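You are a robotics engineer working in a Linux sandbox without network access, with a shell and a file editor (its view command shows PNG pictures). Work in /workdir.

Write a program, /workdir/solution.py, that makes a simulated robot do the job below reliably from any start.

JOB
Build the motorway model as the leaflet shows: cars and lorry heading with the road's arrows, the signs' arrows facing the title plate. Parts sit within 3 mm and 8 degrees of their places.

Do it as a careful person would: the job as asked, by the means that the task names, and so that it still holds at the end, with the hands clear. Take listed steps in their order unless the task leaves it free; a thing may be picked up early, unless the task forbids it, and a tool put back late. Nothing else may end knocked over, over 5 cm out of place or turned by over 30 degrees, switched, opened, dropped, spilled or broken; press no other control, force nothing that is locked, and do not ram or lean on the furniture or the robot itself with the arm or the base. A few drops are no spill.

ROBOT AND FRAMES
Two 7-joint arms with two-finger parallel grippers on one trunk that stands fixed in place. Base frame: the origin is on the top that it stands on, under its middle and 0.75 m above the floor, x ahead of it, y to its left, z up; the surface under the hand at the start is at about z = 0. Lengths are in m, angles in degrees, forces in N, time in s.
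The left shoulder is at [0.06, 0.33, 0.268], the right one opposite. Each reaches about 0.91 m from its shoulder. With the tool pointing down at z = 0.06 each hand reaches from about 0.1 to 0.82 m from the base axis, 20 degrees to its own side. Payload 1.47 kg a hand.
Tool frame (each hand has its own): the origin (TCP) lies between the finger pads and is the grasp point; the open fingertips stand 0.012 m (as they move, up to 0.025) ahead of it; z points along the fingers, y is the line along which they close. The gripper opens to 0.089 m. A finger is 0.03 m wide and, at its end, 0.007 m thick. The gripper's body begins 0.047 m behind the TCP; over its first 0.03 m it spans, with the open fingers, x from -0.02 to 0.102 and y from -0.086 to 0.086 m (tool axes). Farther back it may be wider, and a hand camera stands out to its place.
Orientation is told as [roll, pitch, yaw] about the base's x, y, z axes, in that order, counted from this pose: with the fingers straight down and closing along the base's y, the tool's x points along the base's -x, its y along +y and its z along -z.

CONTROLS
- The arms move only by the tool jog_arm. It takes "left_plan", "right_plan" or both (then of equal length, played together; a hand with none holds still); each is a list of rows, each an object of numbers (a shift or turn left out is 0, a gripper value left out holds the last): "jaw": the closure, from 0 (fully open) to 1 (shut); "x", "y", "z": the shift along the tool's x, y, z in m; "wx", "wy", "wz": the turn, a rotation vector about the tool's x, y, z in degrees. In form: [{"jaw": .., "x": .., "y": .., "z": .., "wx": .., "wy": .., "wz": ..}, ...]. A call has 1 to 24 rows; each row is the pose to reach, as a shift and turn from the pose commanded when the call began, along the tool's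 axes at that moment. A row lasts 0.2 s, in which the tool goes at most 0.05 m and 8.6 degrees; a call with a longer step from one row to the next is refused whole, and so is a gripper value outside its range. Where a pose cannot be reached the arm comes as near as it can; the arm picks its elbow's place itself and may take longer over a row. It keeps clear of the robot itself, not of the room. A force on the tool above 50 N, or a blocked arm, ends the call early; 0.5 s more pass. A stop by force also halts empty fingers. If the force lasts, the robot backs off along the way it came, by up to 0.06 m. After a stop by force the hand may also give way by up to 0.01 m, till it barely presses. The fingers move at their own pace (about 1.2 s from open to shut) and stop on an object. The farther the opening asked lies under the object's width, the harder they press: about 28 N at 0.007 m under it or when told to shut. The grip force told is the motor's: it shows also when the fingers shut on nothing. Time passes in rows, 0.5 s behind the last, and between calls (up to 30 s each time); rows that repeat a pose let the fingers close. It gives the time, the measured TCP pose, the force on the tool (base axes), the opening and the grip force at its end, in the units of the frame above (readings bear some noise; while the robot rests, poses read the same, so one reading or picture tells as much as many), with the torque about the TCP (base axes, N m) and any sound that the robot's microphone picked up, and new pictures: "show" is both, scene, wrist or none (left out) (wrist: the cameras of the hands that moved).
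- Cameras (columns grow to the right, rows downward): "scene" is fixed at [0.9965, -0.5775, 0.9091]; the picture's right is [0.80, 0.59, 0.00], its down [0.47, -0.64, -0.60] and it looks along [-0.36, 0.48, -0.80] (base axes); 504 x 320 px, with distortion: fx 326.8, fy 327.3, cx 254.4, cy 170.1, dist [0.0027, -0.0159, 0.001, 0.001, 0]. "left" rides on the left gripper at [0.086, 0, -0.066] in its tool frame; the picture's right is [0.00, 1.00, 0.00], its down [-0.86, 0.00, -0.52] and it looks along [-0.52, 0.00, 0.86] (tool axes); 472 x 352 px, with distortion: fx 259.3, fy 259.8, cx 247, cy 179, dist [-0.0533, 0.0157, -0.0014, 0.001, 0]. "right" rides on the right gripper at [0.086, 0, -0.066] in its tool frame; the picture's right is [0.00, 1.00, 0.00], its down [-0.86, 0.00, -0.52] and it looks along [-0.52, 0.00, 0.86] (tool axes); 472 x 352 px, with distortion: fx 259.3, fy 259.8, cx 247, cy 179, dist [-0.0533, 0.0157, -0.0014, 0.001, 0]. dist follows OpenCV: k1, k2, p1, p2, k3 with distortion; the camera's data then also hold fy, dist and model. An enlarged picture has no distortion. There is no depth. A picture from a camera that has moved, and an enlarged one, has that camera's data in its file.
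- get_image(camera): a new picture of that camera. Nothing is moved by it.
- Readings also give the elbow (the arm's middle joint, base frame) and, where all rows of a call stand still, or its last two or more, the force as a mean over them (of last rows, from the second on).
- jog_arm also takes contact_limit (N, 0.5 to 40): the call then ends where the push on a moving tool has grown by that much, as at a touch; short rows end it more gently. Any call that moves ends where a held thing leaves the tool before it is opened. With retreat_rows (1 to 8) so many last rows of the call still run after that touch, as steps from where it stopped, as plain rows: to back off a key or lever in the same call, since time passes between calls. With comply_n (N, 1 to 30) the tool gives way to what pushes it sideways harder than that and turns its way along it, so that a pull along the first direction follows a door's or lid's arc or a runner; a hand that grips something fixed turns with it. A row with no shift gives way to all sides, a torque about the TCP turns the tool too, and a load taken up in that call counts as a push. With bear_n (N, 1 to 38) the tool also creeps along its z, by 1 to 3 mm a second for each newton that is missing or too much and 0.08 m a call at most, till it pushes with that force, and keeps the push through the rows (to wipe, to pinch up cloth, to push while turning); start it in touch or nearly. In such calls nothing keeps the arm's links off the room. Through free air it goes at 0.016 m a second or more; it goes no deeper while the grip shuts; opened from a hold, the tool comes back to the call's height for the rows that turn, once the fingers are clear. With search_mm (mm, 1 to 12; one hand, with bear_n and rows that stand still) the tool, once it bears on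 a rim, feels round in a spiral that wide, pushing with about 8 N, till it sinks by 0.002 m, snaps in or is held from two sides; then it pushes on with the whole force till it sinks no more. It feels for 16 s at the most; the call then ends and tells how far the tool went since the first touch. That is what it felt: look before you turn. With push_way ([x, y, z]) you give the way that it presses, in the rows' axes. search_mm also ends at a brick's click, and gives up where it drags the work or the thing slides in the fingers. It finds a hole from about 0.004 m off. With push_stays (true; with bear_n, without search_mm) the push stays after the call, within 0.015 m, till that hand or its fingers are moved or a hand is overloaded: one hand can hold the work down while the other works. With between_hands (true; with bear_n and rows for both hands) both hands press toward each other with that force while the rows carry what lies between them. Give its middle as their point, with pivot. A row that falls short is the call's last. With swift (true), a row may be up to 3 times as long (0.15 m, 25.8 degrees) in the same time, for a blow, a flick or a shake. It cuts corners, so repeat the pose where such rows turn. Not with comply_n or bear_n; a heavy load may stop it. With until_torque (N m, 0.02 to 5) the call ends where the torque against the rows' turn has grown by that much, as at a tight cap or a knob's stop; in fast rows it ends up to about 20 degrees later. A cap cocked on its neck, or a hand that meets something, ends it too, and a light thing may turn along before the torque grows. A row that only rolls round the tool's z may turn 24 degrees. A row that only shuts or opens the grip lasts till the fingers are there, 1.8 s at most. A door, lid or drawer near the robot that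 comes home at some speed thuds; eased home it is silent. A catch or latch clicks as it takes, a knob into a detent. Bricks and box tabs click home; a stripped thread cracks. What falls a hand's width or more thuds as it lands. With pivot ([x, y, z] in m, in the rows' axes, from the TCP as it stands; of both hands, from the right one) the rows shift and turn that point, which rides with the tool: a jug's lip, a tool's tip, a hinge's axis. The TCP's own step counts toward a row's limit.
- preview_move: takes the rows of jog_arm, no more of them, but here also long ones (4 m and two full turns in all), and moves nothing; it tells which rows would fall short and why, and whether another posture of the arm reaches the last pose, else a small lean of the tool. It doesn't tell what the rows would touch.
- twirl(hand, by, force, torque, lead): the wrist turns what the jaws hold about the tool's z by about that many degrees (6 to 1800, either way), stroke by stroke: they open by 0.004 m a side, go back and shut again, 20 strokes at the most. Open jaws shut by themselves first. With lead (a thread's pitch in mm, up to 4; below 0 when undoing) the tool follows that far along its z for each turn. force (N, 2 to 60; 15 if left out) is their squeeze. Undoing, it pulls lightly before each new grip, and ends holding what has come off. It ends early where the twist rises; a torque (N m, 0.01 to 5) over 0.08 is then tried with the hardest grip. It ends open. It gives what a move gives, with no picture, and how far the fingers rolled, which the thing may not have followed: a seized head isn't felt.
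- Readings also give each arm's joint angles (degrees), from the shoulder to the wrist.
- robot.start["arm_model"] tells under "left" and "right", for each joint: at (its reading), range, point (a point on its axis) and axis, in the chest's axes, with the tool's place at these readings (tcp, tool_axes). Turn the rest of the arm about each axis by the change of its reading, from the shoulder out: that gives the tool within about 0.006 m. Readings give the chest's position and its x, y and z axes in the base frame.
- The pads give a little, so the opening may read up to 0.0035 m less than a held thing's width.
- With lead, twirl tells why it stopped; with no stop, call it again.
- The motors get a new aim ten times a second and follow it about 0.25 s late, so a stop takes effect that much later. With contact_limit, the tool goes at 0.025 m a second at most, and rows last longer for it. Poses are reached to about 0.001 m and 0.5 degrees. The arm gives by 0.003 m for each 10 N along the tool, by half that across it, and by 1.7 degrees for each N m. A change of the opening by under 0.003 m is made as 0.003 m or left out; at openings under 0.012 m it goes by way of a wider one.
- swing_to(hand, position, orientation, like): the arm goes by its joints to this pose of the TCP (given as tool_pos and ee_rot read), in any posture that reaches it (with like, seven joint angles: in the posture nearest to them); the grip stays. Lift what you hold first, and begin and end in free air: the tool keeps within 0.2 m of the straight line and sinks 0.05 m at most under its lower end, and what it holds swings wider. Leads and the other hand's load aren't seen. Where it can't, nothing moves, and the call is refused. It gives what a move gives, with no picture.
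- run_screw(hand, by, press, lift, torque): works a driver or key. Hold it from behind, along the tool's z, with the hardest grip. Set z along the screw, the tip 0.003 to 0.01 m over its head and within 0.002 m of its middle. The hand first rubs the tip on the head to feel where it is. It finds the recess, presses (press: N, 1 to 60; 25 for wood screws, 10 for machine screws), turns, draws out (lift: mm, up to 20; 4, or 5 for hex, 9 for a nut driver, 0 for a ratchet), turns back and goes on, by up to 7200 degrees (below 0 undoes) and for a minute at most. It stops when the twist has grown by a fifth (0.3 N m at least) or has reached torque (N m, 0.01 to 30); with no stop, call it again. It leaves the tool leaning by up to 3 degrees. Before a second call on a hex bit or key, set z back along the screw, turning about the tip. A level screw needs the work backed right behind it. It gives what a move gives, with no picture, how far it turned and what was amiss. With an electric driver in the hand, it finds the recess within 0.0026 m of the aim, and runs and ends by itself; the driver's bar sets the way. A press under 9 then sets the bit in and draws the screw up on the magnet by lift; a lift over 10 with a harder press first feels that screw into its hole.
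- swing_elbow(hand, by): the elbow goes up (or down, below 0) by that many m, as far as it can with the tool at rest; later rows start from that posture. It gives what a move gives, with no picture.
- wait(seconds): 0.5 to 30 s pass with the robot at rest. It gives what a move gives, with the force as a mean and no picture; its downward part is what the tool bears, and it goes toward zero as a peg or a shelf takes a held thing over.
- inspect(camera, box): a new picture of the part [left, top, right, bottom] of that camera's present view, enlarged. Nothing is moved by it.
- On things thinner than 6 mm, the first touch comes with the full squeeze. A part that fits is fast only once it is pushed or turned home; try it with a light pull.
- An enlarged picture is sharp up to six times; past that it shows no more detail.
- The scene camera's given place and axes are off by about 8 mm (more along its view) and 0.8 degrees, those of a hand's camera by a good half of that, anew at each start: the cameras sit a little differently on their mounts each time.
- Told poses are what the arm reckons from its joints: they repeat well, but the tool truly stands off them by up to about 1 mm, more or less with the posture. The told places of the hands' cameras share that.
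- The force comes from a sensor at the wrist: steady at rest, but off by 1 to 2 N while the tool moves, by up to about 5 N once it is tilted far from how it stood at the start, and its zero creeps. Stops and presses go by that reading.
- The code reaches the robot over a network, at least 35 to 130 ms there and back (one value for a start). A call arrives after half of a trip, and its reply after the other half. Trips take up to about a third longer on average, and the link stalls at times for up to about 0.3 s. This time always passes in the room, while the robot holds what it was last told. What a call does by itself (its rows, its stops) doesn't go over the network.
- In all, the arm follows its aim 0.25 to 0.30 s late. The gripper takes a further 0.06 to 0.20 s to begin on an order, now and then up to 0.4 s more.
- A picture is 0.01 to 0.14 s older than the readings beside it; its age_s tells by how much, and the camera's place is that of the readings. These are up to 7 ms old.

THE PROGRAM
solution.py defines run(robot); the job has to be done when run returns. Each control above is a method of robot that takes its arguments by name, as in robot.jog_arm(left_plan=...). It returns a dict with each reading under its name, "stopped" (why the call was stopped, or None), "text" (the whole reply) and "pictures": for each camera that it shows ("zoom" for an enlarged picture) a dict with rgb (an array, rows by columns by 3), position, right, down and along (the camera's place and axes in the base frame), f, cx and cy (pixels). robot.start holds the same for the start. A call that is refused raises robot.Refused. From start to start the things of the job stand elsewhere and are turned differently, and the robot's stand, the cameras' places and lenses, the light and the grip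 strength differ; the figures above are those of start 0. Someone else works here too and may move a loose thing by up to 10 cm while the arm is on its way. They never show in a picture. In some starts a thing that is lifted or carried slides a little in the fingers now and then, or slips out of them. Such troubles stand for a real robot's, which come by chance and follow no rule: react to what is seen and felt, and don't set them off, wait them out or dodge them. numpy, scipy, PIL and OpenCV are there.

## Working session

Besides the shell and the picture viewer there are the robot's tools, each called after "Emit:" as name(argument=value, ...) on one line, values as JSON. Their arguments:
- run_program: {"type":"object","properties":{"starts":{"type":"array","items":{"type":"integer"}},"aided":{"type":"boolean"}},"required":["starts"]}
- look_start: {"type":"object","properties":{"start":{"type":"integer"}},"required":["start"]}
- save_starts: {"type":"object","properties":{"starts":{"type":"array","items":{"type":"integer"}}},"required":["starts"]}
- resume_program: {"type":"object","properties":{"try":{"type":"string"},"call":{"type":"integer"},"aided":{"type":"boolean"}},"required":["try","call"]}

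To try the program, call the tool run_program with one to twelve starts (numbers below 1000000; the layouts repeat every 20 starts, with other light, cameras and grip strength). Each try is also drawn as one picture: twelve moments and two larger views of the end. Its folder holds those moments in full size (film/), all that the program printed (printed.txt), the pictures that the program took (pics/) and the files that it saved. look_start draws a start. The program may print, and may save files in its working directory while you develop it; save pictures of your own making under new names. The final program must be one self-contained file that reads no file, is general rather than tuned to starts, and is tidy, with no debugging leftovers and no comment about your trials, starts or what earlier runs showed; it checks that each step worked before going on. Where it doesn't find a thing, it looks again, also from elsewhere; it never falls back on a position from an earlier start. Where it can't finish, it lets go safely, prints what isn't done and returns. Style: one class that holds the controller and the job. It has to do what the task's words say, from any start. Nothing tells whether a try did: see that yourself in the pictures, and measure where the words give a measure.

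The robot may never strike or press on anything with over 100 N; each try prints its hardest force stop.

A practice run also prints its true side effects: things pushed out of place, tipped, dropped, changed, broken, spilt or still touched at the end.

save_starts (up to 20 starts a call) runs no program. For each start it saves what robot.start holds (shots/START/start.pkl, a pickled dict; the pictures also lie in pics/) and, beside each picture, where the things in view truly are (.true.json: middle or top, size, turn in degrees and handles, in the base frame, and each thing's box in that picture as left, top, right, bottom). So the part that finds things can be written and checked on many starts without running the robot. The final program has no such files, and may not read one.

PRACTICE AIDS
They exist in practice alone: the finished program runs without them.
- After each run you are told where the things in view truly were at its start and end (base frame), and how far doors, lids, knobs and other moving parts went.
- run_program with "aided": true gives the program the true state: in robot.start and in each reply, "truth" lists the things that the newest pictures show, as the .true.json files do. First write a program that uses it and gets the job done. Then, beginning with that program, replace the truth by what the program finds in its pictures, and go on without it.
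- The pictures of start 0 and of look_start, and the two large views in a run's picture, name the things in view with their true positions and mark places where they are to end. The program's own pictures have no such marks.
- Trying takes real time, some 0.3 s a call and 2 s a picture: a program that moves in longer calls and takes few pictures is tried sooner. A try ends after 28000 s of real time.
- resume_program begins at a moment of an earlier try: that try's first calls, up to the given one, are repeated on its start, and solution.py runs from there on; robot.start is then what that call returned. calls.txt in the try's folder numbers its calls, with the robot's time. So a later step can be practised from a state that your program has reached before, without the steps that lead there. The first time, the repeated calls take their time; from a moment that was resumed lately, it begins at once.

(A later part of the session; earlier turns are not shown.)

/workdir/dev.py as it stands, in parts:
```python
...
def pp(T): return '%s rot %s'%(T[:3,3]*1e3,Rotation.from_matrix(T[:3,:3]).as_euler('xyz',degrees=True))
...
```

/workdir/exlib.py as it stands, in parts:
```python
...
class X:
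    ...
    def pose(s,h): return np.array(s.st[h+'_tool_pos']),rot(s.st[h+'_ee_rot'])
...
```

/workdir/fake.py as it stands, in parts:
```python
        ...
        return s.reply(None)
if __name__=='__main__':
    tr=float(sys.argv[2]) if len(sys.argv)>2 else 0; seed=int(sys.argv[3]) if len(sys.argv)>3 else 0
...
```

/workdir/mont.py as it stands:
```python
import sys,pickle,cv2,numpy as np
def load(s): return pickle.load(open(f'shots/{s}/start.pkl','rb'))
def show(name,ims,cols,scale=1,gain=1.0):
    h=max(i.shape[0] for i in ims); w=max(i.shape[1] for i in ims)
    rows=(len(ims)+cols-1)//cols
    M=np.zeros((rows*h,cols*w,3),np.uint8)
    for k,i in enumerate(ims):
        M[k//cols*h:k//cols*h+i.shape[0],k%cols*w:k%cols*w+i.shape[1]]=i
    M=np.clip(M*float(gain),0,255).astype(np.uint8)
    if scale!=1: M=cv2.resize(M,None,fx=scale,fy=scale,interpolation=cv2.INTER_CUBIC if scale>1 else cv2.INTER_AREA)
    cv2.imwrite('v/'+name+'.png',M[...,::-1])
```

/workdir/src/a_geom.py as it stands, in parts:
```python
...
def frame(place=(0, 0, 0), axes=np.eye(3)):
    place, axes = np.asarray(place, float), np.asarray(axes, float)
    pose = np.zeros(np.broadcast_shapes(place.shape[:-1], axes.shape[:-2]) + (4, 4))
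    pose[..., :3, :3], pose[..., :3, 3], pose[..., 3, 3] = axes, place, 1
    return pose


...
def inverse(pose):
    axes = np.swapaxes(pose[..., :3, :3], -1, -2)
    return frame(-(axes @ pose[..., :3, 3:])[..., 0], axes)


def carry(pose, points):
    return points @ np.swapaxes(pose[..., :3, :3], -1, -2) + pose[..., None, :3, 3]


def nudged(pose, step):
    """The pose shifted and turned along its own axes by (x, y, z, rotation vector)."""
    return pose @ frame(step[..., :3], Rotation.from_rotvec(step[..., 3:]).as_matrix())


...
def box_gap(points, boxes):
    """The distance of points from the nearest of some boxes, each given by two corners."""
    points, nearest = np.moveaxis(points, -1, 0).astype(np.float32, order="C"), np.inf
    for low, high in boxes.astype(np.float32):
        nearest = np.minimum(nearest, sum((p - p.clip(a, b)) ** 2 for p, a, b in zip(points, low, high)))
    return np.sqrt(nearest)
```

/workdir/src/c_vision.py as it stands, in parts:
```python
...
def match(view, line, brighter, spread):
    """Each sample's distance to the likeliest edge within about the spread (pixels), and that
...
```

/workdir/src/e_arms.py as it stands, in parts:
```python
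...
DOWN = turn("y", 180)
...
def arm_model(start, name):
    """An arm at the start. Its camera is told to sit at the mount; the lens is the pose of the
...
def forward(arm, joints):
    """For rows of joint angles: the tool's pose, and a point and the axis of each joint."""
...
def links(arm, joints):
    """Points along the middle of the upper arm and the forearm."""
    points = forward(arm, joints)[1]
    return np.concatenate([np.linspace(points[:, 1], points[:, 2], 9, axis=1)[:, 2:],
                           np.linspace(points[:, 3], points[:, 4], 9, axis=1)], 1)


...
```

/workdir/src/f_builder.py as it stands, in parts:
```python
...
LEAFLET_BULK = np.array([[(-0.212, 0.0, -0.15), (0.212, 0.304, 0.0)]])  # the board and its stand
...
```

View /workdir/runs/007_start3/film.png

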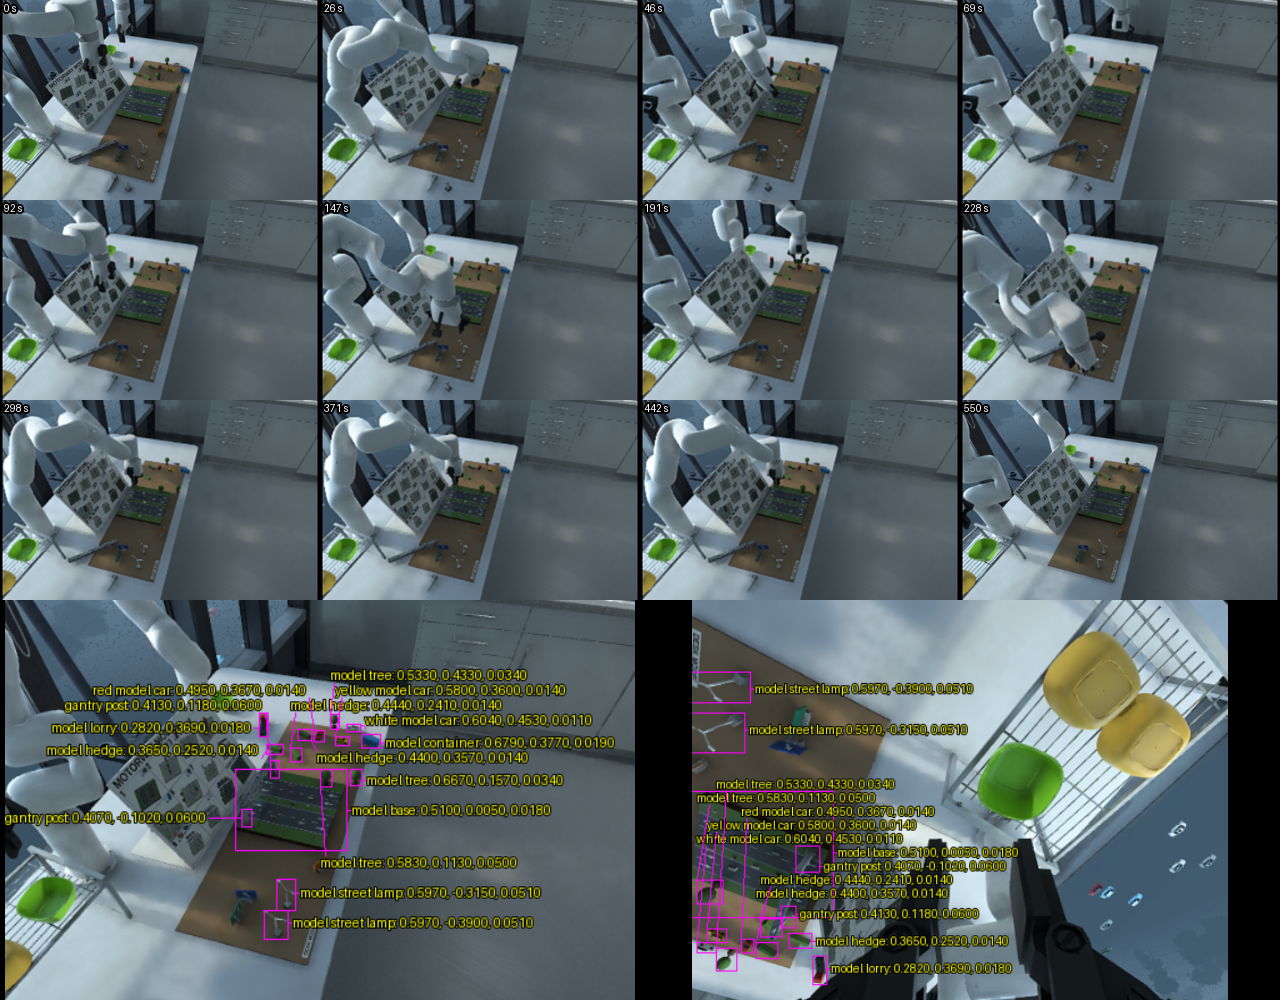

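```bash
cd /workdir && cat > cl.py <<'EOF'
import sys,re
run=sys.argv[1]; rng=[tuple(map(int,a.split('-'))) for a in sys.argv[2:]]; n=0
for l in open(f'runs/{run}/dev_calls.txt'):
    m=re.match(r'(\d+) ',l)
    if m: n=int(m.group(1))
    if any(a<=n<=b for a,b in rng):
        l=re.sub(r"'(hand|position|orientation|like)': (\[[^\]]*\]|'\w+'),? ?",'',l.rstrip()); l=re.sub(r"'\w+': -?0\.0(, |(?=\}))",'',l); l=l.replace("'",'').replace('jog_arm ','').replace(', ',',')
        l=re.sub(r'stopped in row (\d+) \(\w+ hand\): ',r'r\1 ',l); l=re.sub('the force on the tool changed by as much as was asked.*','TOUCH',l); l=re.sub(r' r\d+\+[\d.]+','',l)
        if '-q' not in sys.argv[0:1]: l=re.sub(r' q \[[^\]]*\]','',l)
        if 'TEXT' in l and 'TOUCH' in l: continue
        print(l[:420])
EOF
python3 cl.py 007_start5 90-107 116-126 197-204 219-225; echo; python3 cl.py 007_start3 121-127 143-149 163-169 348-355
```

```text
90 t167.6 left {rows: 3,last: {x: -0.0009,y: 0.0001,z: 0.0362,wx: -0.1877,wy: -0.099,wz: 0.1655}} -> [0.4373,0.1902,0.0991] [0.1,-0.3,-170.9] F [-0.2,0.1,0.1] M [-0.02,-0.03,0.01] w 0.0268 0.0
91 t168.7 wait left {seconds: 0.5} -> [0.4368,0.1904,0.099] [0.1,-0.3,-170.9] F [0.0,0.3,0.0] M [-0.04,0.0,0.01] w 0.0268 0.1
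92 inspect left picture 26
93 t172.5 left {contact_limit: 6,rows: 3,last: {x: 0.0004,y: -0.0005,z: 0.0637,wx: 0.1104,wy: 0.3725,wz: 0.0634}} -> [0.4367,0.1903,0.0353] [0.0,0.4,-171.4] F [-0.2,-0.3,-0.4] M [0.02,-0.02,0.01] w 0.0268 0.0
94 t173.9 left {rows: 1,last: {jaw: 1.0}} -> [0.4368,0.1904,0.0354] [0.0,0.4,-171.4] F [0.0,-0.1,-0.1] M [0.0,-0.01,0.0] w 0.0159 27.5
95 t175.5 left {rows: 5,last: {x: 0.0007,z: -0.1041,}} -> [0.4375,0.1903,0.1396] [0.0,0.4,-171.4] F [0.5,0.2,0.1] M [-0.03,0.06,0.01] w 0.0159 28.2
96 t177.5 swing_to left {} -> [0.406,0.0019,0.1397] [-0.1,0.1,-180.0] F [0.0,0.0,-0.2] M [0.0,0.01,0.02] w 0.0159 28.0
97 t179.6 left {rows: 4,last: {x: -0.0008,y: 0.0013,z: 0.0683,wx: -0.0889,wy: -0.146,wz: 0.1722}} -> [0.4043,-0.001,0.071] [0.1,0.0,179.6] F [0.1,0.1,-0.2] M [-0.02,0.02,0.02] w 0.0159 27.4
98 t180.7 wait left {seconds: 0.5} -> [0.4044,-0.0008,0.0709] [0.1,0.0,179.7] F [0.1,0.1,0.0] M [-0.03,0.03,0.01] w 0.0159 28.2
99 get_image left picture 27
100 t181.9 left {rows: 1,last: {x: 0.0007,y: -0.0011,z: 0.0082,wx: 0.0227,wy: 0.5783,wz: -0.2315}} -> [0.4051,0.0007,0.0626] [0.2,0.2,179.7] F [-0.1,0.1,-0.2] M [-0.03,-0.03,0.02] w 0.0159 28.3
101 t183.0 wait left {seconds: 0.5} -> [0.4054,0.0003,0.063] [0.3,0.3,179.7] F [0.0,0.1,-0.4] M [-0.01,-0.01,0.02] w 0.0159 27.4
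102 t184.3 left {contact_limit: 4,rows: 2,last: {x: 0.0004,y: 0.0004,z: 0.0113,wx: 0.1587,wy: 0.1119,wz: -0.1968}} -> [0.4054,-0.0002,0.0573] [-0.1,0.6,-179.8] F [-0.1,-0.3,-0.4] M [0.04,0.0,0.01] w 0.0159 27.3 STOP r2 TOUCH
103 t186.5 left {bear_n: 25.0,push_way: [-0.01,0.002,1.0],rows: 8,last: {}} -> [0.4073,-0.002,0.0511] [0.1,0.7,-179.8] F [-5.4,4.5,22.6] M [0.12,0.22,0.03] w 0.0159 27.7
104 t188.1 left {rows: 1,last: {jaw: 0.6966}} -> [0.4072,-0.0019,0.0511] [0.1,0.6,-179.8] F [-0.2,0.0,-0.1] M [0.0,-0.03,0.01] w 0.0272 0.0
105 t189.1 left {rows: 2,last: {z: -0.0639,}} -> [0.4047,0.0001,0.1026] [0.1,0.7,-179.8] F [-0.1,0.0,-0.2] M [0.02,-0.01,0.01] w 0.0272 0.2
106 t190.2 wait left {seconds: 0.5} -> [0.4052,-0.0003,0.1028] [0.1,0.6,-179.8] F [-0.4,0.2,0.1] M [-0.02,-0.06,0.01] w 0.0272 0.1
107 inspect left picture 28
116 t204.2 swing_to left {} -> [0.4061,-0.0009,0.1441] [0.0,-0.1,180.0] F [0.8,0.1,0.1] M [-0.03,0.09,0.01] w 0.0159 27.9
117 t205.6 left {rows: 4,last: {x: 0.0002,y: -0.0004,z: 0.0683,wx: 0.0002,wy: 0.1,wz: 0.1751}} -> [0.4072,-0.0002,0.0757] [-0.1,0.1,179.9] F [0.1,0.2,-0.2] M [-0.04,0.03,0.01] w 0.0159 28.1
118 t206.7 wait left {seconds: 0.5} -> [0.4069,-0.0001,0.0759] [-0.1,0.0,179.9] F [-0.1,0.4,-0.3] M [-0.07,-0.01,0.02] w 0.0159 27.7
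119 get_image left picture 30
120 t208.0 left {rows: 1,last: {x: -0.0008,y: 0.0007,z: 0.0083,wx: -0.1115,wy: 1.7895,wz: -0.0144}} -> [0.4059,-0.0008,0.0673] [-0.1,1.9,179.8] F [0.0,0.3,-0.3] M [-0.05,0.0,0.01] w 0.0159 27.8
121 t209.0 wait left {seconds: 0.5} -> [0.4058,-0.0008,0.0673] [-0.1,1.8,179.9] F [0.1,0.4,-0.5] M [-0.06,0.02,0.01] w 0.0159 27.7
122 t210.3 left {contact_limit: 4,rows: 2,last: {x: 0.0006,y: 0.0003,z: 0.011,wx: -0.1898,wy: -0.1092,wz: 0.0247}} -> [0.4072,-0.0007,0.0631] [0.1,1.6,179.6] F [0.5,1.5,0.5] M [-0.04,0.02,0.03] w 0.0159 27.5 STOP r2 TOUCH
123 t218.5 left {bear_n: 25.0,search_mm: 4,push_way: [-0.028,-0.002,1.0],rows: 4,last: {}} -> [0.4021,-0.0049,0.0541] [0.0,4.2,-179.8] F [-0.8,1.3,1.7] M [-0.05,0.07,0.01] w 0.0159 28.0 STOP r4 it sank and bears again,or is held from two sides; the commanded pose is now the measured one
     TEXT the left tool went since the first touch: [-0.0054,-0.004,-0.0086] | r4 it sank and bears again,or is held from two sides; the commanded pose is now the measured one
124 t219.7 left {rows: 1,last: {jaw: 0.6966}} -> [0.4032,-0.0055,0.054] [0.0,4.2,-179.8] F [-0.1,0.6,0.1] M [-0.09,-0.02,0.0] w 0.0272 0.1
125 t220.7 left {rows: 2,last: {z: -0.0592,}} -> [0.3977,-0.0052,0.1131] [0.1,4.3,-179.8] F [-0.2,0.4,-0.2] M [-0.05,-0.04,0.0] w 0.0272 0.1
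126 t221.8 wait left {seconds: 0.5} -> [0.3981,-0.0055,0.1129] [0.1,4.2,-179.8] F [0.1,0.5,-0.2] M [-0.07,0.01,0.0] w 0.0272 0.1
197 get_image left picture 43
198 t334.8 left {rows: 1,last: {x: 0.0028,y: 0.0013,z: 0.0075,wx: 0.0594,wy: 0.7329,wz: 0.2755}} -> [0.4746,-0.0741,0.0649] [-0.1,-14.3,178.3] F [0.1,-0.1,0.2] M [0.02,0.02,0.0] w 0.018 28.1
     TEXT hardest press of base,trunk or arm so far: 49 N | stops so far: 2
199 t335.9 wait left {seconds: 0.5} -> [0.4748,-0.0739,0.065] [-0.1,-14.3,178.4] F [0.2,0.0,0.1] M [-0.01,0.03,0.02] w 0.018 28.2
     TEXT hardest press of base,trunk or arm so far: 49 N | stops so far: 2
200 t337.3 left {contact_limit: 4,rows: 2,last: {x: 0.0035,y: -0.0001,z: 0.0107,wx: -0.2044,wy: -0.1279,wz: -0.1137}} -> [0.4757,-0.074,0.055] [-0.1,-14.3,178.4] F [0.4,0.4,0.9] M [-0.02,0.08,0.02] w 0.018 27.9 STOP r2 TOUCH
201 t339.5 left {bear_n: 25.0,push_way: [0.247,0.002,0.969],rows: 8,last: {}} -> [0.4784,-0.0763,0.0535] [0.2,-13.8,178.3] F [-4.3,5.4,24.5] M [0.15,0.16,0.03] w 0.018 27.7
     TEXT hardest press of base,trunk or arm so far: 49 N | stops so far: 2
202 t340.9 left {rows: 1,last: {jaw: 0.6742}} -> [0.4781,-0.076,0.0535] [0.2,-13.8,178.3] F [0.3,0.0,0.1] M [0.0,0.05,0.02] w 0.0291 0.1
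     TEXT hardest press of base,trunk or arm so far: 49 N | stops so far: 2
203 t342.1 left {rows: 2,last: {z: -0.0613,}} -> [0.4905,-0.0749,0.0974] [0.2,-14.3,178.3] F [-0.2,-0.2,0.0] M [-0.01,0.03,0.02] w 0.0291 0.1
     TEXT hardest press of base,trunk or arm so far: 49 N | stops so far: 2
204 t343.2 wait left {seconds: 0.5} -> [0.4906,-0.0749,0.0973] [0.3,-14.5,178.3] F [0.6,0.0,0.0] M [0.0,0.09,0.02] w 0.0291 0.0
     TEXT hardest press of base,trunk or arm so far: 49 N | stops so far: 2
219 t362.8 left {rows: 1,last: {x: -0.0002,y: 0.0001,z: 0.0086,wx: -0.3651,wy: -0.3812,wz: 0.2731}} -> [0.4697,-0.0744,0.0597] [0.4,0.1,88.0] F [0.0,-0.3,-0.2] M [0.04,0.0,0.02] w 0.044 27.1
     TEXT hardest press of base,trunk or arm so far: 49 N | stops so far: 2
220 t363.9 wait left {seconds: 0.5} -> [0.4695,-0.0743,0.0596] [0.4,0.1,88.0] F [-0.1,-0.1,0.0] M [0.02,-0.01,0.02] w 0.044 27.0
     TEXT hardest press of base,trunk or arm so far: 49 N | stops so far: 2
221 t365.0 left {contact_limit: 4,rows: 2,last: {x: 0.0002,y: 0.0001,z: 0.0107,wx: -0.0038,wy: -0.1565,wz: -0.2168}} -> [0.469,-0.0744,0.0505] [0.2,-0.3,88.5] F [-0.8,-0.8,2.2] M [-0.06,0.12,0.03] w 0.044 28.1
     TEXT hardest press of base,trunk or arm so far: 49 N | stops so far: 2
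222 t367.3 left {bear_n: 25.0,push_way: [0.005,-0.003,1.0],rows: 8,last: {}} -> [0.4711,-0.0769,0.0455] [0.1,0.0,88.6] F [-1.0,-0.2,1.4] M [-0.02,-0.03,0.02] w 0.0444 27.3 STOP r8 the force on the tool passed its limit at 50 N (the readings are from after the stop); the commanded pose is now the measured one
     TEXT hardest press of base,trunk or arm so far: 49 N | stops so far: 3,the hardest at 50 N | r8 the force on the tool passed its limit at 50 N (the readings are from after the stop); the commanded pose is now the measured one
223 t368.5 left {rows: 1,last: {jaw: 0.382}} -> [0.4711,-0.0769,0.0454] [0.1,0.0,88.6] F [0.0,0.1,0.1] M [-0.01,0.01,0.01] w 0.0545 0.2
     TEXT hardest press of base,trunk or arm so far: 49 N | stops so far: 3,the hardest at 50 N
224 t369.6 left {rows: 2,last: {z: -0.0669,}} -> [0.4711,-0.0768,0.1125] [0.0,0.0,88.6] F [-0.2,-0.3,-0.1] M [0.05,-0.03,0.01] w 0.0545 0.0
     TEXT hardest press of base,trunk or arm so far: 49 N | stops so far: 3,the hardest at 50 N
225 t370.7 wait left {seconds: 0.5} -> [0.4713,-0.0768,0.1121] [0.1,0.0,88.6] F [0.1,-0.1,0.2] M [0.02,0.03,0.02] w 0.0545 0.2
     TEXT hardest press of base,trunk or arm so far: 49 N | stops so far: 3,the hardest at 50 N

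121 t200.1 left {rows: 1,last: {x: -0.0013,z: 0.0094,wx: -0.1999,wy: -0.2274,wz: 0.1163}} -> [0.5716,0.1083,0.0866] [0.0,3.3,-89.8] F [-0.2,0.5,-0.4] M [-0.07,-0.02,-0.02] w 0.0328 27.8
122 t201.1 wait left {seconds: 0.5} -> [0.5715,0.1086,0.0865] [0.0,3.3,-89.8] F [0.5,-0.2,-0.7] M [0.04,0.08,-0.01] w 0.0328 27.5
123 t202.2 left {contact_limit: 4,rows: 2,last: {x: -0.0011,y: -0.0006,z: 0.0107,wx: 0.2531,wy: 0.0429,wz: 0.1824}} -> [0.5717,0.1083,0.0764] [-0.3,3.2,-89.8] F [1.4,1.4,0.4] M [0.04,-0.06,-0.01] w 0.0328 27.9
124 t204.4 left {bear_n: 25.0,push_way: [-0.056,0.005,0.998],rows: 8,last: {}} -> [0.574,0.108,0.076] [0.0,3.0,-89.8] F [-6.5,5.8,24.1] M [0.1,0.22,-0.02] w 0.0328 27.4
125 t206.4 left {rows: 1,last: {jaw: 0.4944}} -> [0.573,0.1079,0.0755] [0.0,3.0,-89.8] F [0.1,-0.1,-0.4] M [0.03,0.03,-0.01] w 0.0451 0.2
126 t207.4 left {rows: 2,last: {z: -0.0594,}} -> [0.5705,0.1046,0.1196] [-0.6,3.4,-90.3] F [-0.1,0.1,-0.4] M [0.0,-0.01,-0.02] w 0.0451 0.2
127 t208.4 wait left {seconds: 0.5} -> [0.571,0.1043,0.1194] [-0.6,3.4,-90.3] F [0.2,-0.3,-0.6] M [0.05,0.05,-0.01] w 0.0451 0.2
143 t234.5 right {rows: 1,last: {y: 0.0004,z: 0.0089,wx: -0.1699,wy: -0.7054,wz: 0.0006}} -> [0.4015,0.1164,0.0747] [0.1,-0.6,-90.0] F [-0.1,0.1,0.4] M [-0.02,0.0,0.0] w 0.012 28.1
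144 t235.5 wait right {seconds: 0.5} -> [0.4017,0.1163,0.0749] [0.2,-0.7,-90.0] F [-0.1,0.3,0.2] M [-0.04,-0.02,0.0] w 0.012 27.9
145 t236.8 right {contact_limit: 4,rows: 2,last: {x: 0.0003,y: 0.001,z: 0.0104,wx: 0.188,wy: 0.2482,wz: 0.0168}} -> [0.4038,0.1163,0.0723] [0.1,-0.2,-90.0] F [-0.6,-0.1,1.2] M [0.0,-0.07,0.0] w 0.012 28.2 STOP r2 TOUCH
146 t254.5 right {bear_n: 25.0,search_mm: 4,push_way: [0.003,-0.002,1.0],rows: 4,last: {}} -> [0.4032,0.1166,0.0642] [0.4,0.1,-89.4] F [0.1,-1.2,10.1] M [-0.15,0.06,0.01] w 0.012 28.0
     TEXT the right tool went since the first touch: [0.0005,0.0001,0.0]
147 t255.9 right {rows: 1,last: {jaw: 0.7416}} -> [0.4032,0.1164,0.0641] [0.4,0.0,-89.4] F [-0.1,0.2,0.7] M [-0.02,-0.02,0.0] w 0.0229 0.0
148 t257.1 right {rows: 3,last: {z: -0.0801,}} -> [0.4006,0.1151,0.1386] [-0.1,0.0,-90.4] F [0.2,0.4,0.4] M [-0.06,0.04,0.0] w 0.0229 0.0
149 t258.1 wait right {seconds: 0.5} -> [0.4007,0.1154,0.1386] [-0.1,-0.1,-90.4] F [0.1,0.3,0.4] M [-0.04,0.01,0.0] w 0.0229 0.0
163 t274.7 right {rows: 1,last: {x: -0.0019,y: -0.0003,z: 0.009,wx: 0.2149,wy: -0.0924,wz: 0.3585}} -> [0.4025,0.1084,0.0752] [-0.2,-0.1,-90.5] F [-0.1,0.2,0.5] M [-0.02,-0.02,0.0] w 0.012 28.0
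164 t275.7 wait right {seconds: 0.5} -> [0.4025,0.1084,0.0752] [-0.2,-0.1,-90.5] F [-0.1,-0.1,0.6] M [0.01,-0.01,0.0] w 0.012 27.8
165 t276.9 right {contact_limit: 4,rows: 2,last: {x: 0.0007,y: 0.0008,z: 0.0102,wx: -0.2751,wy: -0.0001,wz: -0.1492}} -> [0.4026,0.1096,0.071] [0.3,-0.1,-90.0] F [-0.3,0.2,0.5] M [-0.04,-0.03,0.0] w 0.012 27.5 STOP r2 TOUCH
166 t279.1 right {bear_n: 25.0,push_way: [0.002,-0.005,1.0],rows: 8,last: {}} -> [0.4048,0.1122,0.0651] [0.4,0.3,-90.0] F [-5.6,-7.2,25.2] M [-0.21,0.29,-0.03] w 0.012 27.9
167 t280.7 right {rows: 1,last: {jaw: 0.7416}} -> [0.4046,0.112,0.0651] [0.3,0.3,-90.0] F [-0.1,0.0,0.5] M [-0.01,0.0,0.0] w 0.0229 0.1
168 t281.7 right {rows: 2,last: {z: -0.0798,}} -> [0.4024,0.1086,0.1304] [0.3,0.1,-90.0] F [0.0,-0.3,0.3] M [0.03,0.01,0.0] w 0.0229 0.1
169 t282.7 wait right {seconds: 0.5} -> [0.4024,0.1092,0.1308] [0.2,0.1,-90.0] F [-0.3,0.0,0.6] M [-0.01,-0.03,0.0] w 0.0229 0.1
348 get_image right picture 70
349 t536.1 right {rows: 1,last: {x: -0.0006,y: 0.0001,z: 0.0086,wx: 0.322,wy: -0.1497,wz: 0.1861}} -> [0.409,0.0047,0.1301] [-0.2,2.8,-91.7] F [-0.5,0.1,-0.1] M [-0.01,-0.08,0.0] w 0.0147 28.0
350 t537.1 wait right {seconds: 0.5} -> [0.4088,0.0046,0.1301] [-0.2,2.8,-91.7] F [-0.4,0.2,0.0] M [-0.04,-0.06,0.0] w 0.0147 28.0
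351 t538.7 right {contact_limit: 4,rows: 2,last: {x: 0.0002,y: 0.0009,z: 0.014,wx: -0.1321,wy: -0.0344,wz: 0.1631}} -> [0.4107,0.0071,0.1191] [0.0,3.5,-91.8] F [-0.8,0.3,1.5] M [0.12,-0.03,0.04] w 0.0147 28.0 STOP r2 TOUCH
352 t540.9 right {bear_n: 25.0,push_way: [-0.061,0.0,0.998],rows: 8,last: {}} -> [0.4121,0.0078,0.1161] [0.3,3.3,-91.8] F [-5.8,-4.5,24.1] M [0.14,0.22,0.14] w 0.0151 27.9
353 t543.0 right {rows: 1,last: {jaw: 0.6966}} -> [0.4118,0.0074,0.1163] [0.3,3.3,-91.8] F [-0.4,0.2,0.6] M [-0.03,-0.06,0.0] w 0.0273 0.1
354 t544.0 right {rows: 2,last: {z: -0.0681,}} -> [0.4098,0.002,0.1693] [0.0,2.7,-92.3] F [-0.5,0.0,0.9] M [-0.02,-0.07,-0.01] w 0.0273 0.0
355 t545.0 wait right {seconds: 0.5} -> [0.4102,0.0021,0.1691] [-0.1,2.7,-92.3] F [-0.4,0.1,0.5] M [-0.02,-0.06,0.0] w 0.0273 0.1
```

```bash
cd /workdir && cat > errs.py <<'EOF'
from dev import *
import re,ast
def parse(run):
    out=[]
    for l in open(f'runs/{run}/dev_calls.txt'):
        m=re.match(r'(\d+) t([\d.]+) r\S+ (\w+) (\w+) (\{.*\}) -> (\[.*?\]) (\[.*?\]) F (\[.*?\]) M (\[.*?\]) w (\S+) (\S+) q (\[.*?\]) ?(STOP)?(.*)',l)
        if m:
            g=m.groups(); E=ast.literal_eval
            out.append(Record(n=int(g[0]),t=float(g[1]),name=g[2],h=g[3],a=E(g[4]),pose=frame(E(g[5]),Rotation.from_euler('xyz',E(g[6]),degrees=True).as_matrix())@DOWN,F=np.array(E(g[7])),M=np.array(E(g[8])),w=float(g[9]),q=np.array(E(g[11])),stop=g[12],why=g[13]))
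    return out
if __name__=='__main__':
  run=sys.argv[1]; lo,hi=map(int,sys.argv[2].split('-')); cmd={}; prev={}
  for c in parse(run):
    if c.name=='swing_to': cmd[c.h]=frame(c.a['position'],Rotation.from_euler('xyz',c.a['orientation'],degrees=True).as_matrix())@DOWN
    elif c.name=='jog_arm' and cmd.get(c.h) is not None:
        L=c.a['last']; cmd[c.h]=nudged(cmd[c.h],np.array([L.get(k,0) for k in('x','y','z','wx','wy','wz')])*np.repeat([1,np.pi/180],3))
        if c.stop or 'bear_n' in c.a: cmd[c.h]=None
    if lo<=c.n<=hi and cmd.get(c.h) is not None and c.h in prev:
        e=(c.pose[:3,3]-cmd[c.h][:3,3])*1e3; r=np.degrees(Rotation.from_matrix(c.pose[:3,:3]@cmd[c.h][:3,:3].T).as_rotvec())
        print(c.n,c.name[:5],c.h[0],'moved',((c.pose[:3,3]-prev[c.h].pose[:3,3])*1e3).round(1),'err',e.round(1),r.round(1),'dq',(c.q-prev[c.h].q).round(1))
    prev[c.h]=c
EOF
python3 errs.py 007_start5 86-172; grep -E '^(17[6-9]|18[0-4]) ' runs/007_start5/dev_calls.txt | cut -c1-480; ls runs/007_start5/film
```

```text
86 wait l moved [-0.4  0.1  0. ] err [0.1 0.3 0.6] [-0.2  0.1  0.2] dq [ 0.  -0.1  0.1  0.1  0.  -0.1  0. ]
88 jog_a l moved [-0.2 -0.3  0. ] err [-0.1 -0.   0.6] [ 0.  -0.1  0.1] dq [ 0.1  0.   0.   0.  -0.2  0.1  0.2]
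89 swing l moved [-25.7  98.3 -23.6] err [ 0.5 -0.3  0.2] [ 0.2 -0.1  0.2] dq [ -8.3 -22.2  -8.7  33.4  14.  -29.4  61.7]
90 jog_a l moved [ -1.2  -0.5 -36.1] err [ 0.2 -0.6  0.3] [0.  0.2 0.2] dq [-0.1  4.4  0.1  2.1  1.2 -6.4 -1.1]
91 wait l moved [-0.5  0.2 -0.1] err [-0.3 -0.4  0.2] [0.  0.2 0.2] dq [ 0.  -0.1 -0.1  0.2  0.  -0.1  0. ]
93 jog_a l moved [ -0.1  -0.1 -63.7] err [-0.7 -0.8  0.2] [ 0.1 -0.1 -0.2] dq [ -5.    9.4   5.2   2.4  -0.8 -12.4   0.3]
94 jog_a l moved [0.1 0.1 0.1] err [-0.6 -0.7  0.3] [ 0.1 -0.1 -0.2] dq [ 0.   0.  -0.1  0.   0.1  0.  -0.1]
95 jog_a l moved [  0.7  -0.1 104.2] err [-0.  -1.   0.4] [ 0.1 -0.1 -0.2] dq [ -0.3 -14.6   0.3  -4.4   0.2  19.   -0.2]
96 swing l moved [ -31.5 -188.4    0.1] err [1.  0.9 0.7] [ 0.1 -0.1  0.2] dq [ 21.8  13.5   1.4 -16.1  -0.3   3.1  14.8]
97 jog_a l moved [ -1.7  -2.9 -68.7] err [ 0.2 -0.7  0.3] [-0.  -0.2 -0.1] dq [  0.    7.5   0.4   3.1  -0.2 -10.8   0.1]
98 wait l moved [ 0.1  0.2 -0.1] err [ 0.3 -0.5  0.2] [-0.  -0.2  0. ] dq [0.  0.  0.  0.1 0.  0.  0. ]
100 jog_a l moved [ 0.7  1.5 -8.3] err [ 0.3 -0.1  0.1] [-0.1  0.2 -0.2] dq [-0.2  0.8 -0.1  0.5 -0.1 -1.6  0. ]
101 wait l moved [ 0.3 -0.4  0.4] err [ 0.6 -0.5  0.5] [-0.2  0.1 -0.2] dq [ 0.1  0.   0.   0.1 -0.1 -0.1  0. ]
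109 swing l moved [ 2.9 -7.5  0.9] err [-0.1 -0.5  0.9] [-0.2  0.1 -0.1] dq [ 0.9  2.7  0.2 -4.2 -2.2  3.9  2. ]
110 jog_a l moved [  0.6   0.2 -22.1] err [ 0.4 -0.6  0.7] [ 0.  -0.  -0.1] dq [ 0.1  2.2  0.   1.1 -0.9 -3.1  0.8]
111 wait l moved [-0.2  0.   0.3] err [ 0.2 -0.6  1. ] [ 0.  -0.  -0.2] dq [ 0.  -0.1  0.   0.   0.   0.   0. ]
113 jog_a l moved [ -8.7   4.5 -59.5] err [ 0.7 -0.4  0.8] [-0.1  0.1  0.3] dq [  3.5   1.7  -2.3  12.4 -17.1 -21.6  17.3]
114 jog_a l moved [-0.9  0.2  0. ] err [-0.2 -0.2  0.8] [-0.1 -0.  -0. ] dq [ 0.  -0.1  0.1  0.2 -0.1 -0.2 -0.1]
115 jog_a l moved [ 0.7  0.1 92.5] err [0.5 0.  0.5] [-0.1  0.1 -0. ] dq [ -1.1 -11.5   2.4  -3.3   6.5  14.3  -6.7]
116 swing l moved [ 6.7  1.6 -4. ] err [0.1 0.1 0.1] [0.  0.1 0.2] dq [ -3.5   4.9  -0.5  -7.6  14.4   8.7 -14.2]
117 jog_a l moved [  1.1   0.7 -68.4] err [1.  0.4 0. ] [ 0.1 -0.   0.3] dq [ -0.2   7.3   0.1   3.4  -0.8 -10.7   0.5]
118 wait l moved [-0.3  0.1  0.2] err [0.7 0.5 0.2] [0.1 0.1 0.3] dq [ 0.  -0.1  0.   0.1  0.   0.1  0. ]
120 jog_a l moved [-1.  -0.7 -8.6] err [ 0.5  0.5 -0.1] [ 0.2 -0.   0.1] dq [ 1.   0.4 -0.5  1.5 -2.1 -3.2  2.2]
121 wait l moved [-0.1  0.   0. ] err [ 0.4  0.5 -0.1] [0.2 0.1 0.2] dq [0.  0.  0.1 0.  0.  0.  0. ]
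130 swing l moved [-1.9 -0.8  3.7] err [-0.1 -0.1  0.2] [ 0.1 -0.  -0.1] dq [ -5.3  -1.3   6.3   1.5  -3.9  -1.5 -86.4]
131 jog_a l moved [ -0.6   0.3 -21.6] err [-0.4 -0.1  0.2] [ 0.1 -0.1 -0. ] dq [ 0.   2.3 -0.1  1.2 -1.1 -3.3  1.2]
132 wait l moved [-0.1  0.   0.3] err [-0.5 -0.1  0.5] [ 0.1 -0.1 -0. ] dq [ 0.  -0.1  0.   0.1  0.  -0.1  0. ]
134 jog_a l moved [ 11.7   3.1 -62.1] err [-0.2  0.2 -0. ] [-0.1 -0.2 -0. ] dq [-2.1  9.3 -0.6 -0.3  2.6 -8.2 -6.6]
135 jog_a l moved [0.  0.1 0.3] err [-0.2  0.3  0.3] [ 0.2  0.1 -0. ] dq [-0.1  0.1  0.1 -0.3  0.2  0.5 -0.1]
136 jog_a l moved [ 0.2  0.1 91.1] err [0.1 0.2 0.5] [ 0.2  0.1 -0. ] dq [ -1.4 -10.8   1.8  -3.6   3.6  14.1  -2.9]
137 swing l moved [ 1.3  0.7 -1.6] err [ 0.4 -0.8  0.6] [0.2 0.1 0.1] dq [ 7.7  2.3 -8.5 -3.7  3.   4.9 -0.8]
138 jog_a l moved [ -1.7   0.3 -67.6] err [-0.6 -0.7  1.2] [-0.3  0.   0.3] dq [ -0.5   6.6   0.6   4.2   0.  -11.5  -0.1]
139 wait l moved [-0.2  0.2 -0.4] err [-0.8 -0.5  0.8] [-0.3  0.   0.3] dq [0.  0.1 0.  0.  0.  0.  0. ]
141 jog_a l moved [ 1.4 -4.7 -1.1] err [0.1 0.  1.1] [0.1 0.  0.3] dq [ 5.4  5.7 -2.1 -9.9 -9.7 13.3 10.6]
142 wait l moved [-0.3 -0.2 -0.1] err [-0.2 -0.2  1. ] [-0.   0.   0.2] dq [ 0.   0.   0.1  0.   0.  -0.1  0. ]
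144 jog_a l moved [-0.6  6.2 -4. ] err [-0.4 -0.8  0.9] [ 0.  -0.2 -0.2] dq [-2.8 -3.1  0.8  6.2  3.4 -8.  -4.3]
145 wait l moved [ 0.   0.  -0.1] err [-0.4 -0.8  0.8] [ 0.  -0.2 -0.2] dq [0. 0. 0. 0. 0. 0. 0.]
147 jog_a l moved [ 0.2 -6.4  2.3] err [ 0.  -0.   0.4] [0.  0.  0.1] dq [ 4.2  5.1 -1.1 -9.  -5.7 11.8  7.4]
148 jog_a l moved [-0.7 -2.6 -9.2] err [-0.5 -0.7  0.2] [ 0.   0.1 -0. ] dq [ 0.1  1.2  0.1  0.  -0.4 -1.1  0.1]
149 wait l moved [0.2 0.4 0.1] err [-0.3 -0.3  0.3] [ 0.   0.1 -0. ] dq [ 0.  -0.1  0.   0.   0.1  0.   0. ]
158 swing l moved [  1.2 350.9  -2.8] err [ 0.  -0.2  0.1] [-0.1 -0.1 -0.2] dq [-47.1 -33.7  -2.9  41.8  12.6 -19.3   3.9]
159 jog_a l moved [  0.9  -0.7 -36.4] err [ 0.5 -0.6 -0.3] [-0.2  0.   0. ] dq [ 0.1  5.4  0.   2.1  0.  -7.4  0.5]
160 wait l moved [-0.1  0.   0.2] err [ 0.4 -0.6 -0.1] [-0.1 -0.   0. ] dq [ 0.  -0.2  0.   0.1 -0.1 -0.1  0. ]
162 jog_a l moved [ -1.5   1.3 -63.2] err [ 0.  -0.2  0.3] [-0.1  0.1 -0. ] dq [  0.   11.2  -0.2   2.3   0.2 -13.4  -0.8]
163 jog_a l moved [0.  0.  0.2] err [ 0.  -0.2  0.5] [-0.1  0.1 -0. ] dq [0. 0. 0. 0. 0. 0. 0.]
164 jog_a l moved [  0.1  -0.5 103.3] err [ 0.2 -0.5  0.4] [-0.1  0.1 -0. ] dq [  0.  -16.9   0.   -4.8  -0.3  21.7   0.3]
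165 swing l moved [  96.1 -333.4    0.3] err [ 0.5 -0.5  0.5] [0.3 0.  0.1] dq [ 36.1  37.6   0.9 -45.5  -0.3   8.1  69.3]
166 jog_a l moved [ -0.3   0.  -68. ] err [ 0.5 -0.3  0.7] [-0.2 -0.2  0.2] dq [ -0.4   5.7   0.4   3.9   0.4 -10.2  -0.4]
167 wait l moved [-0.4  0.3 -0.5] err [0.1 0.  0.2] [-0.1 -0.1  0.2] dq [ 0.   0.  -0.1  0.1  0.   0.   0. ]
169 jog_a l moved [ -1.3  -1.1 -10.1] err [ 0.3 -0.6  0.1] [-0.  -0.2  0.1] dq [-0.7  1.9  0.7 -1.6  0.4  1.4 -2.1]
170 wait l moved [0.  0.1 0.2] err [ 0.3 -0.5  0.3] [-0.  -0.2  0.1] dq [ 0.1 -0.1  0.   0.   0.   0.   0. ]
176 r778+0.8 inspect left picture 39
177 t303.7 r780+2.2 jog_arm left {'rows': 3, 'last': {'x': -0.0012, 'y': 0.0001, 'z': -0.0333, 'wx': 0.0, 'wy': -0.0, 'wz': 0.0}} -> [0.5042, -0.0047, 0.1357] [0.1, -1.9, 178.6] F [-0.3, 0.3, 0.0] M [-0.06, -0.04, 0.02] w 0.0272 0.1 q [35.0, 22.7, 1.8, 102.4, 0.5, 56.4, 35.0]  
178 t305.2 r782+1.5 swing_to left {'hand': 'left', 'position': [0.64, 0.266, 0.141], 'orientation': [-8.854, -10.999, -137.09], 'like': [5.424, 38.721, 0.0, 74.791, 2.236, 80.416, 46.816]} -> [0.6401, 0.2671, 0.1406] [-8.7, -10.8, -136.9] F [0.3, 0.0, 0.6] M [-0.01, 0.02, 0.02] w 0.0272 0.1 q [5.9, 38.4, -0.8, 75.3, 2.7, 80.0, 46.6]  
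179 t306.4 r783+1.1 jog_arm left {'rows': 3, 'last': {'x': 0.0455, 'y': 0.051, 'z': 0.027, 'wx': 0.19, 'wy': -0.1686, 'wz': 0.2146}} -> [0.6996, 0.2578, 0.1] [-9.0, -11.2, -137.1] F [0.3, -0.2, 0.3] M [0.02, 0.04, 0.01] w 0.0272 0.0 q [5.8, 59.7, -0.6, 45.2, 2.8, 89.3, 47.1]  
180 t307.4 r784+1.2 wait left {'seconds': 0.5} -> [0.6994, 0.2579, 0.0995] [-9.0, -11.2, -137.1] F [0.4, 0.1, 0.1] M [-0.02, 0.06, 0.02] w 0.0272 0.1 q [5.8, 59.5, -0.6, 45.5, 2.8, 89.1, 47.1]  
181 r786+6.6 inspect left picture 40
182 t309.6 r793+3.0 jog_arm left {'contact_limit': 6, 'rows': 3, 'last': {'x': 0.0029, 'y': 0.0004, 'z': 0.0661, 'wx': 2.852, 'wy': -0.662, 'wz': 0.1222}} -> [0.6974, 0.2583, 0.1151] [-9.1, -10.8, -137.6] F [0.3, -0.1, -0.1] M [0.01, 0.05, 0.01] w 0.0272 0.0 q [6.0, 57.9, -0.8, 45.8, 2.5, 90.2, 46.8] STOP stopped in row 2 (left hand): the arm was blocked (upper arm on something outside); the commanded pose is now the measured one
183 t311.3 r796+2.0 jog_arm left {'rows': 1, 'last': {'x': 0.0082, 'y': 0.008, 'z': 0.0149, 'wx': 2.5888, 'wy': -1.2911, 'wz': -0.3009}} -> [0.6961, 0.2583, 0.1264] [-9.4, -10.8, -137.5] F [0.3, 0.0, 0.0] M [-0.01, 0.06, 0.02] w 0.0272 0.0 q [6.2, 57.6, -0.9, 44.6, 2.3, 92.0, 47.0] STOP stopped in row 1 (left hand): the arm was blocked (upper arm on something outside); the commanded pose is now the measured one
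184 t312.5 r798+1.2 wait left {'seconds': 0.5} -> [0.6961, 0.2583, 0.1264] [-9.4, -10.7, -137.5] F [0.3, 0.2, 0.0] M [-0.03, 0.06, 0.03] w 0.0272 0.1 q [6.2, 57.5, -0.9, 44.8, 2.3, 91.9, 47.0]  
00_0s.png
01_26s.png
02_45s.png
03_71s.png
04_91s.png
05_147s.png
06_174s.png
07_218s.png
08_270s.png
09_336s.png
10_393s.png
11_465s.png
```

```bash
cd /workdir && python3 - <<'EOF'
from mont import *
import glob
ims=[cv2.cvtColor(cv2.imread(f),cv2.COLOR_BGR2RGB) for f in sorted(glob.glob('runs/007_start5/film/*.png'))]
print(ims[0].shape)
show('a',[ims[i][0:200,60:380] for i in (0,3,5,6,7,9)],2,2.2,1.3)
EOF
cat > t_arm.py <<'EOF'
from dev import *
st=pickle.load(open('runs/007_start5/dev/start.pkl','rb')); a=arm_model(st,'left'); d=pickle.load(open('runs/007_start5/dev/040.pkl','rb')); L=d['leaflet']; print(pp(L))
print(a.points,a.axes)
q=np.radians([[5.8,59.7,-0.6,45.2,2.8,89.3,47.1]]); T,P,A=forward(a,q); print(P[0]); l=links(a,q)[0]
print(np.c_[l,box_gap(carry(inverse(L),l),LEAFLET_BULK)]); print(carry(L,np.array([[.21,.302,0],[-.21,.302,0],[.21,0,0]])))
EOF
python3 t_arm.py
```

```text
(400, 640, 3)
[318.338  58.374   2.   ] rot [60.     0.    89.217]
[[ 0.06   0.33   0.268]
 [ 0.06   0.33   0.268]
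 [-0.042  0.455  0.513]
 [-0.003  0.432  0.54 ]
 [ 0.283  0.233  0.585]
 [ 0.283  0.233  0.585]
 [ 0.343  0.187  0.488]] [[ 0.     0.    -1.   ]
 [ 0.777  0.63   0.   ]
 [ 0.346 -0.426 -0.836]
 [ 0.581  0.797 -0.166]
 [-0.795  0.599  0.092]
 [ 0.602  0.799  0.   ]
 [ 0.    -0.     1.   ]]
[[0.06  0.33  0.268]
 [0.06  0.33  0.268]
 [0.311 0.304 0.416]
 [0.338 0.302 0.371]
 [0.687 0.269 0.357]
 [0.687 0.269 0.357]
 [0.736 0.261 0.245]]
[[0.122 0.324 0.305 0.077]
 [0.154 0.32  0.323 0.077]
 [0.185 0.317 0.342 0.09 ]
 [0.217 0.314 0.36  0.114]
 [0.248 0.311 0.379 0.144]
 [0.28  0.308 0.397 0.176]
 [0.311 0.304 0.416 0.209]
 [0.338 0.302 0.371 0.201]
 [0.381 0.298 0.369 0.237]
 [0.425 0.294 0.367 0.273]
 [0.469 0.29  0.366 0.31 ]
 [0.512 0.286 0.364 0.347]
 [0.556 0.281 0.362 0.384]
 [0.6   0.277 0.361 0.421]
 [0.643 0.273 0.359 0.458]
 [0.687 0.269 0.357 0.495]]
[[ 0.17   0.27   0.264]
 [ 0.164 -0.15   0.264]
 [ 0.321  0.268  0.002]]
```

View /workdir/v/a.png

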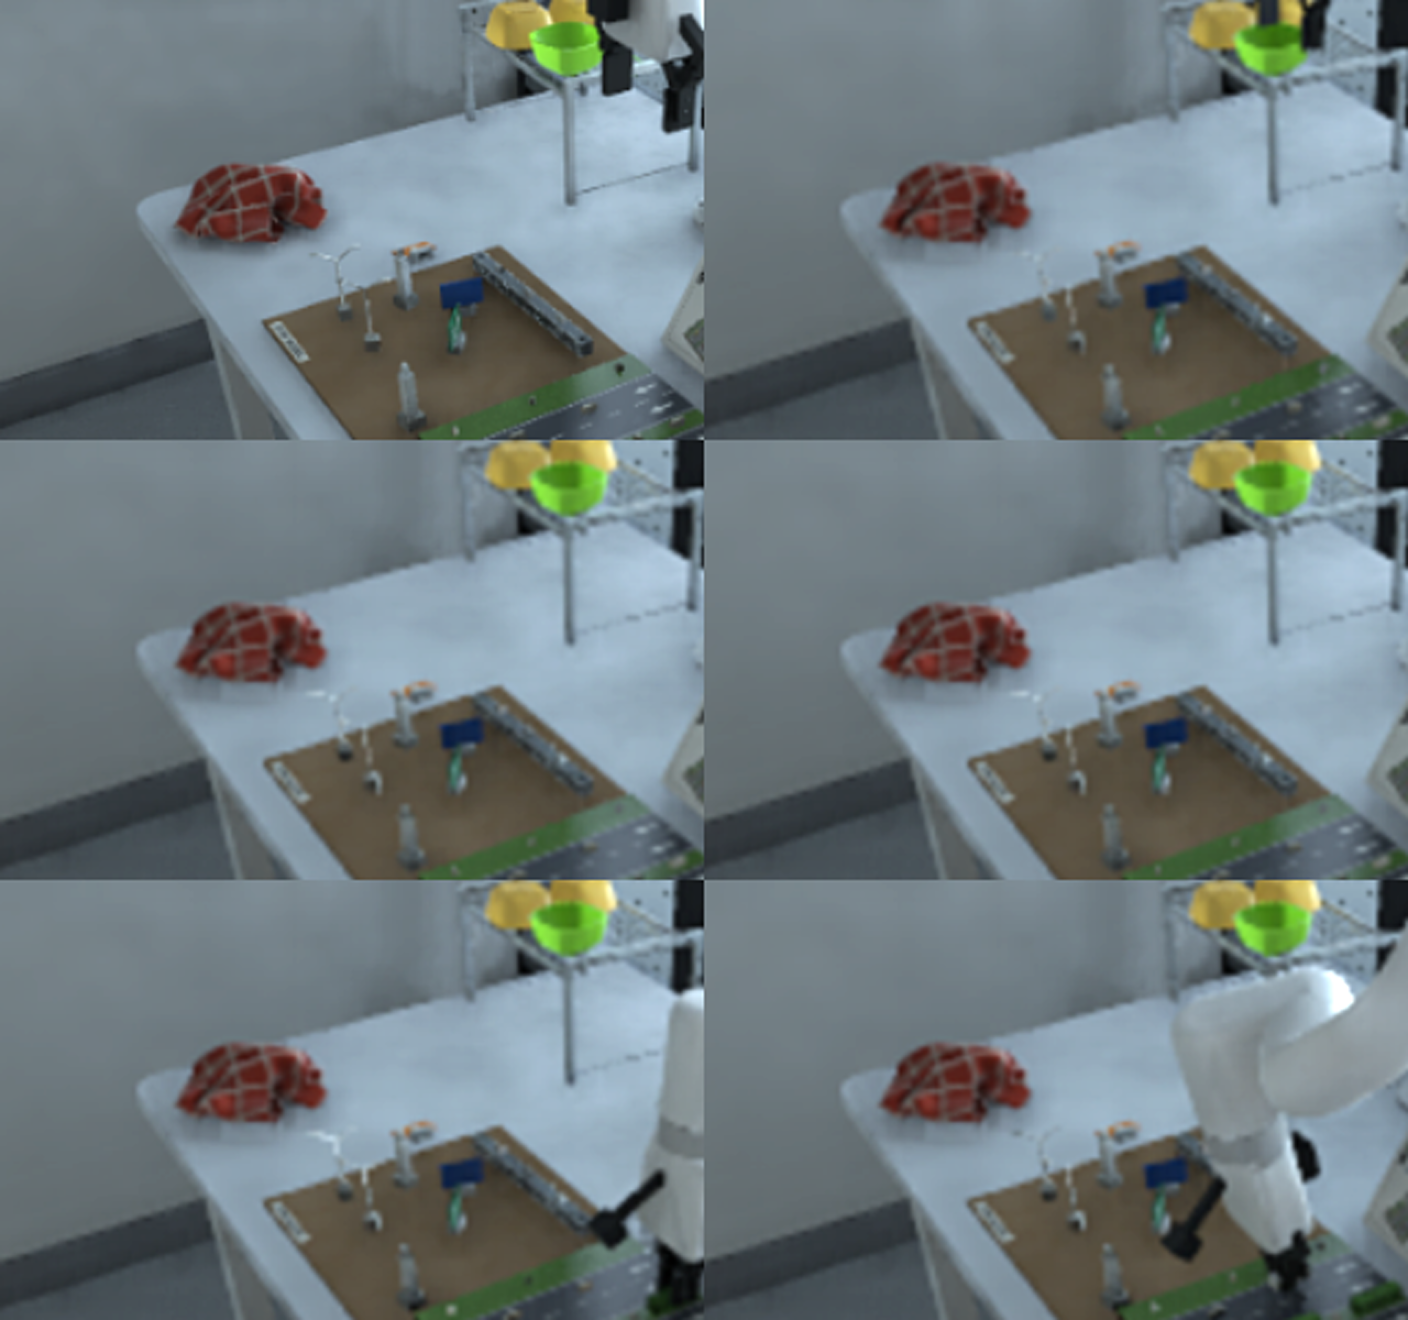

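```bash
cd /workdir && python3 - <<'EOF'
from mont import *
import glob
ims=[cv2.cvtColor(cv2.imread(f),cv2.COLOR_BGR2RGB) for f in sorted(glob.glob('runs/007_start5/film/*.png'))]
im3=[cv2.cvtColor(cv2.imread(f),cv2.COLOR_BGR2RGB) for f in sorted(glob.glob('runs/007_start3/film/*.png'))]
show('a',[ims[i] for i in (0,3,6,11)]+[im3[1],im3[4]],2,1.15,1.2)
EOF
```

```text
(no output)
```

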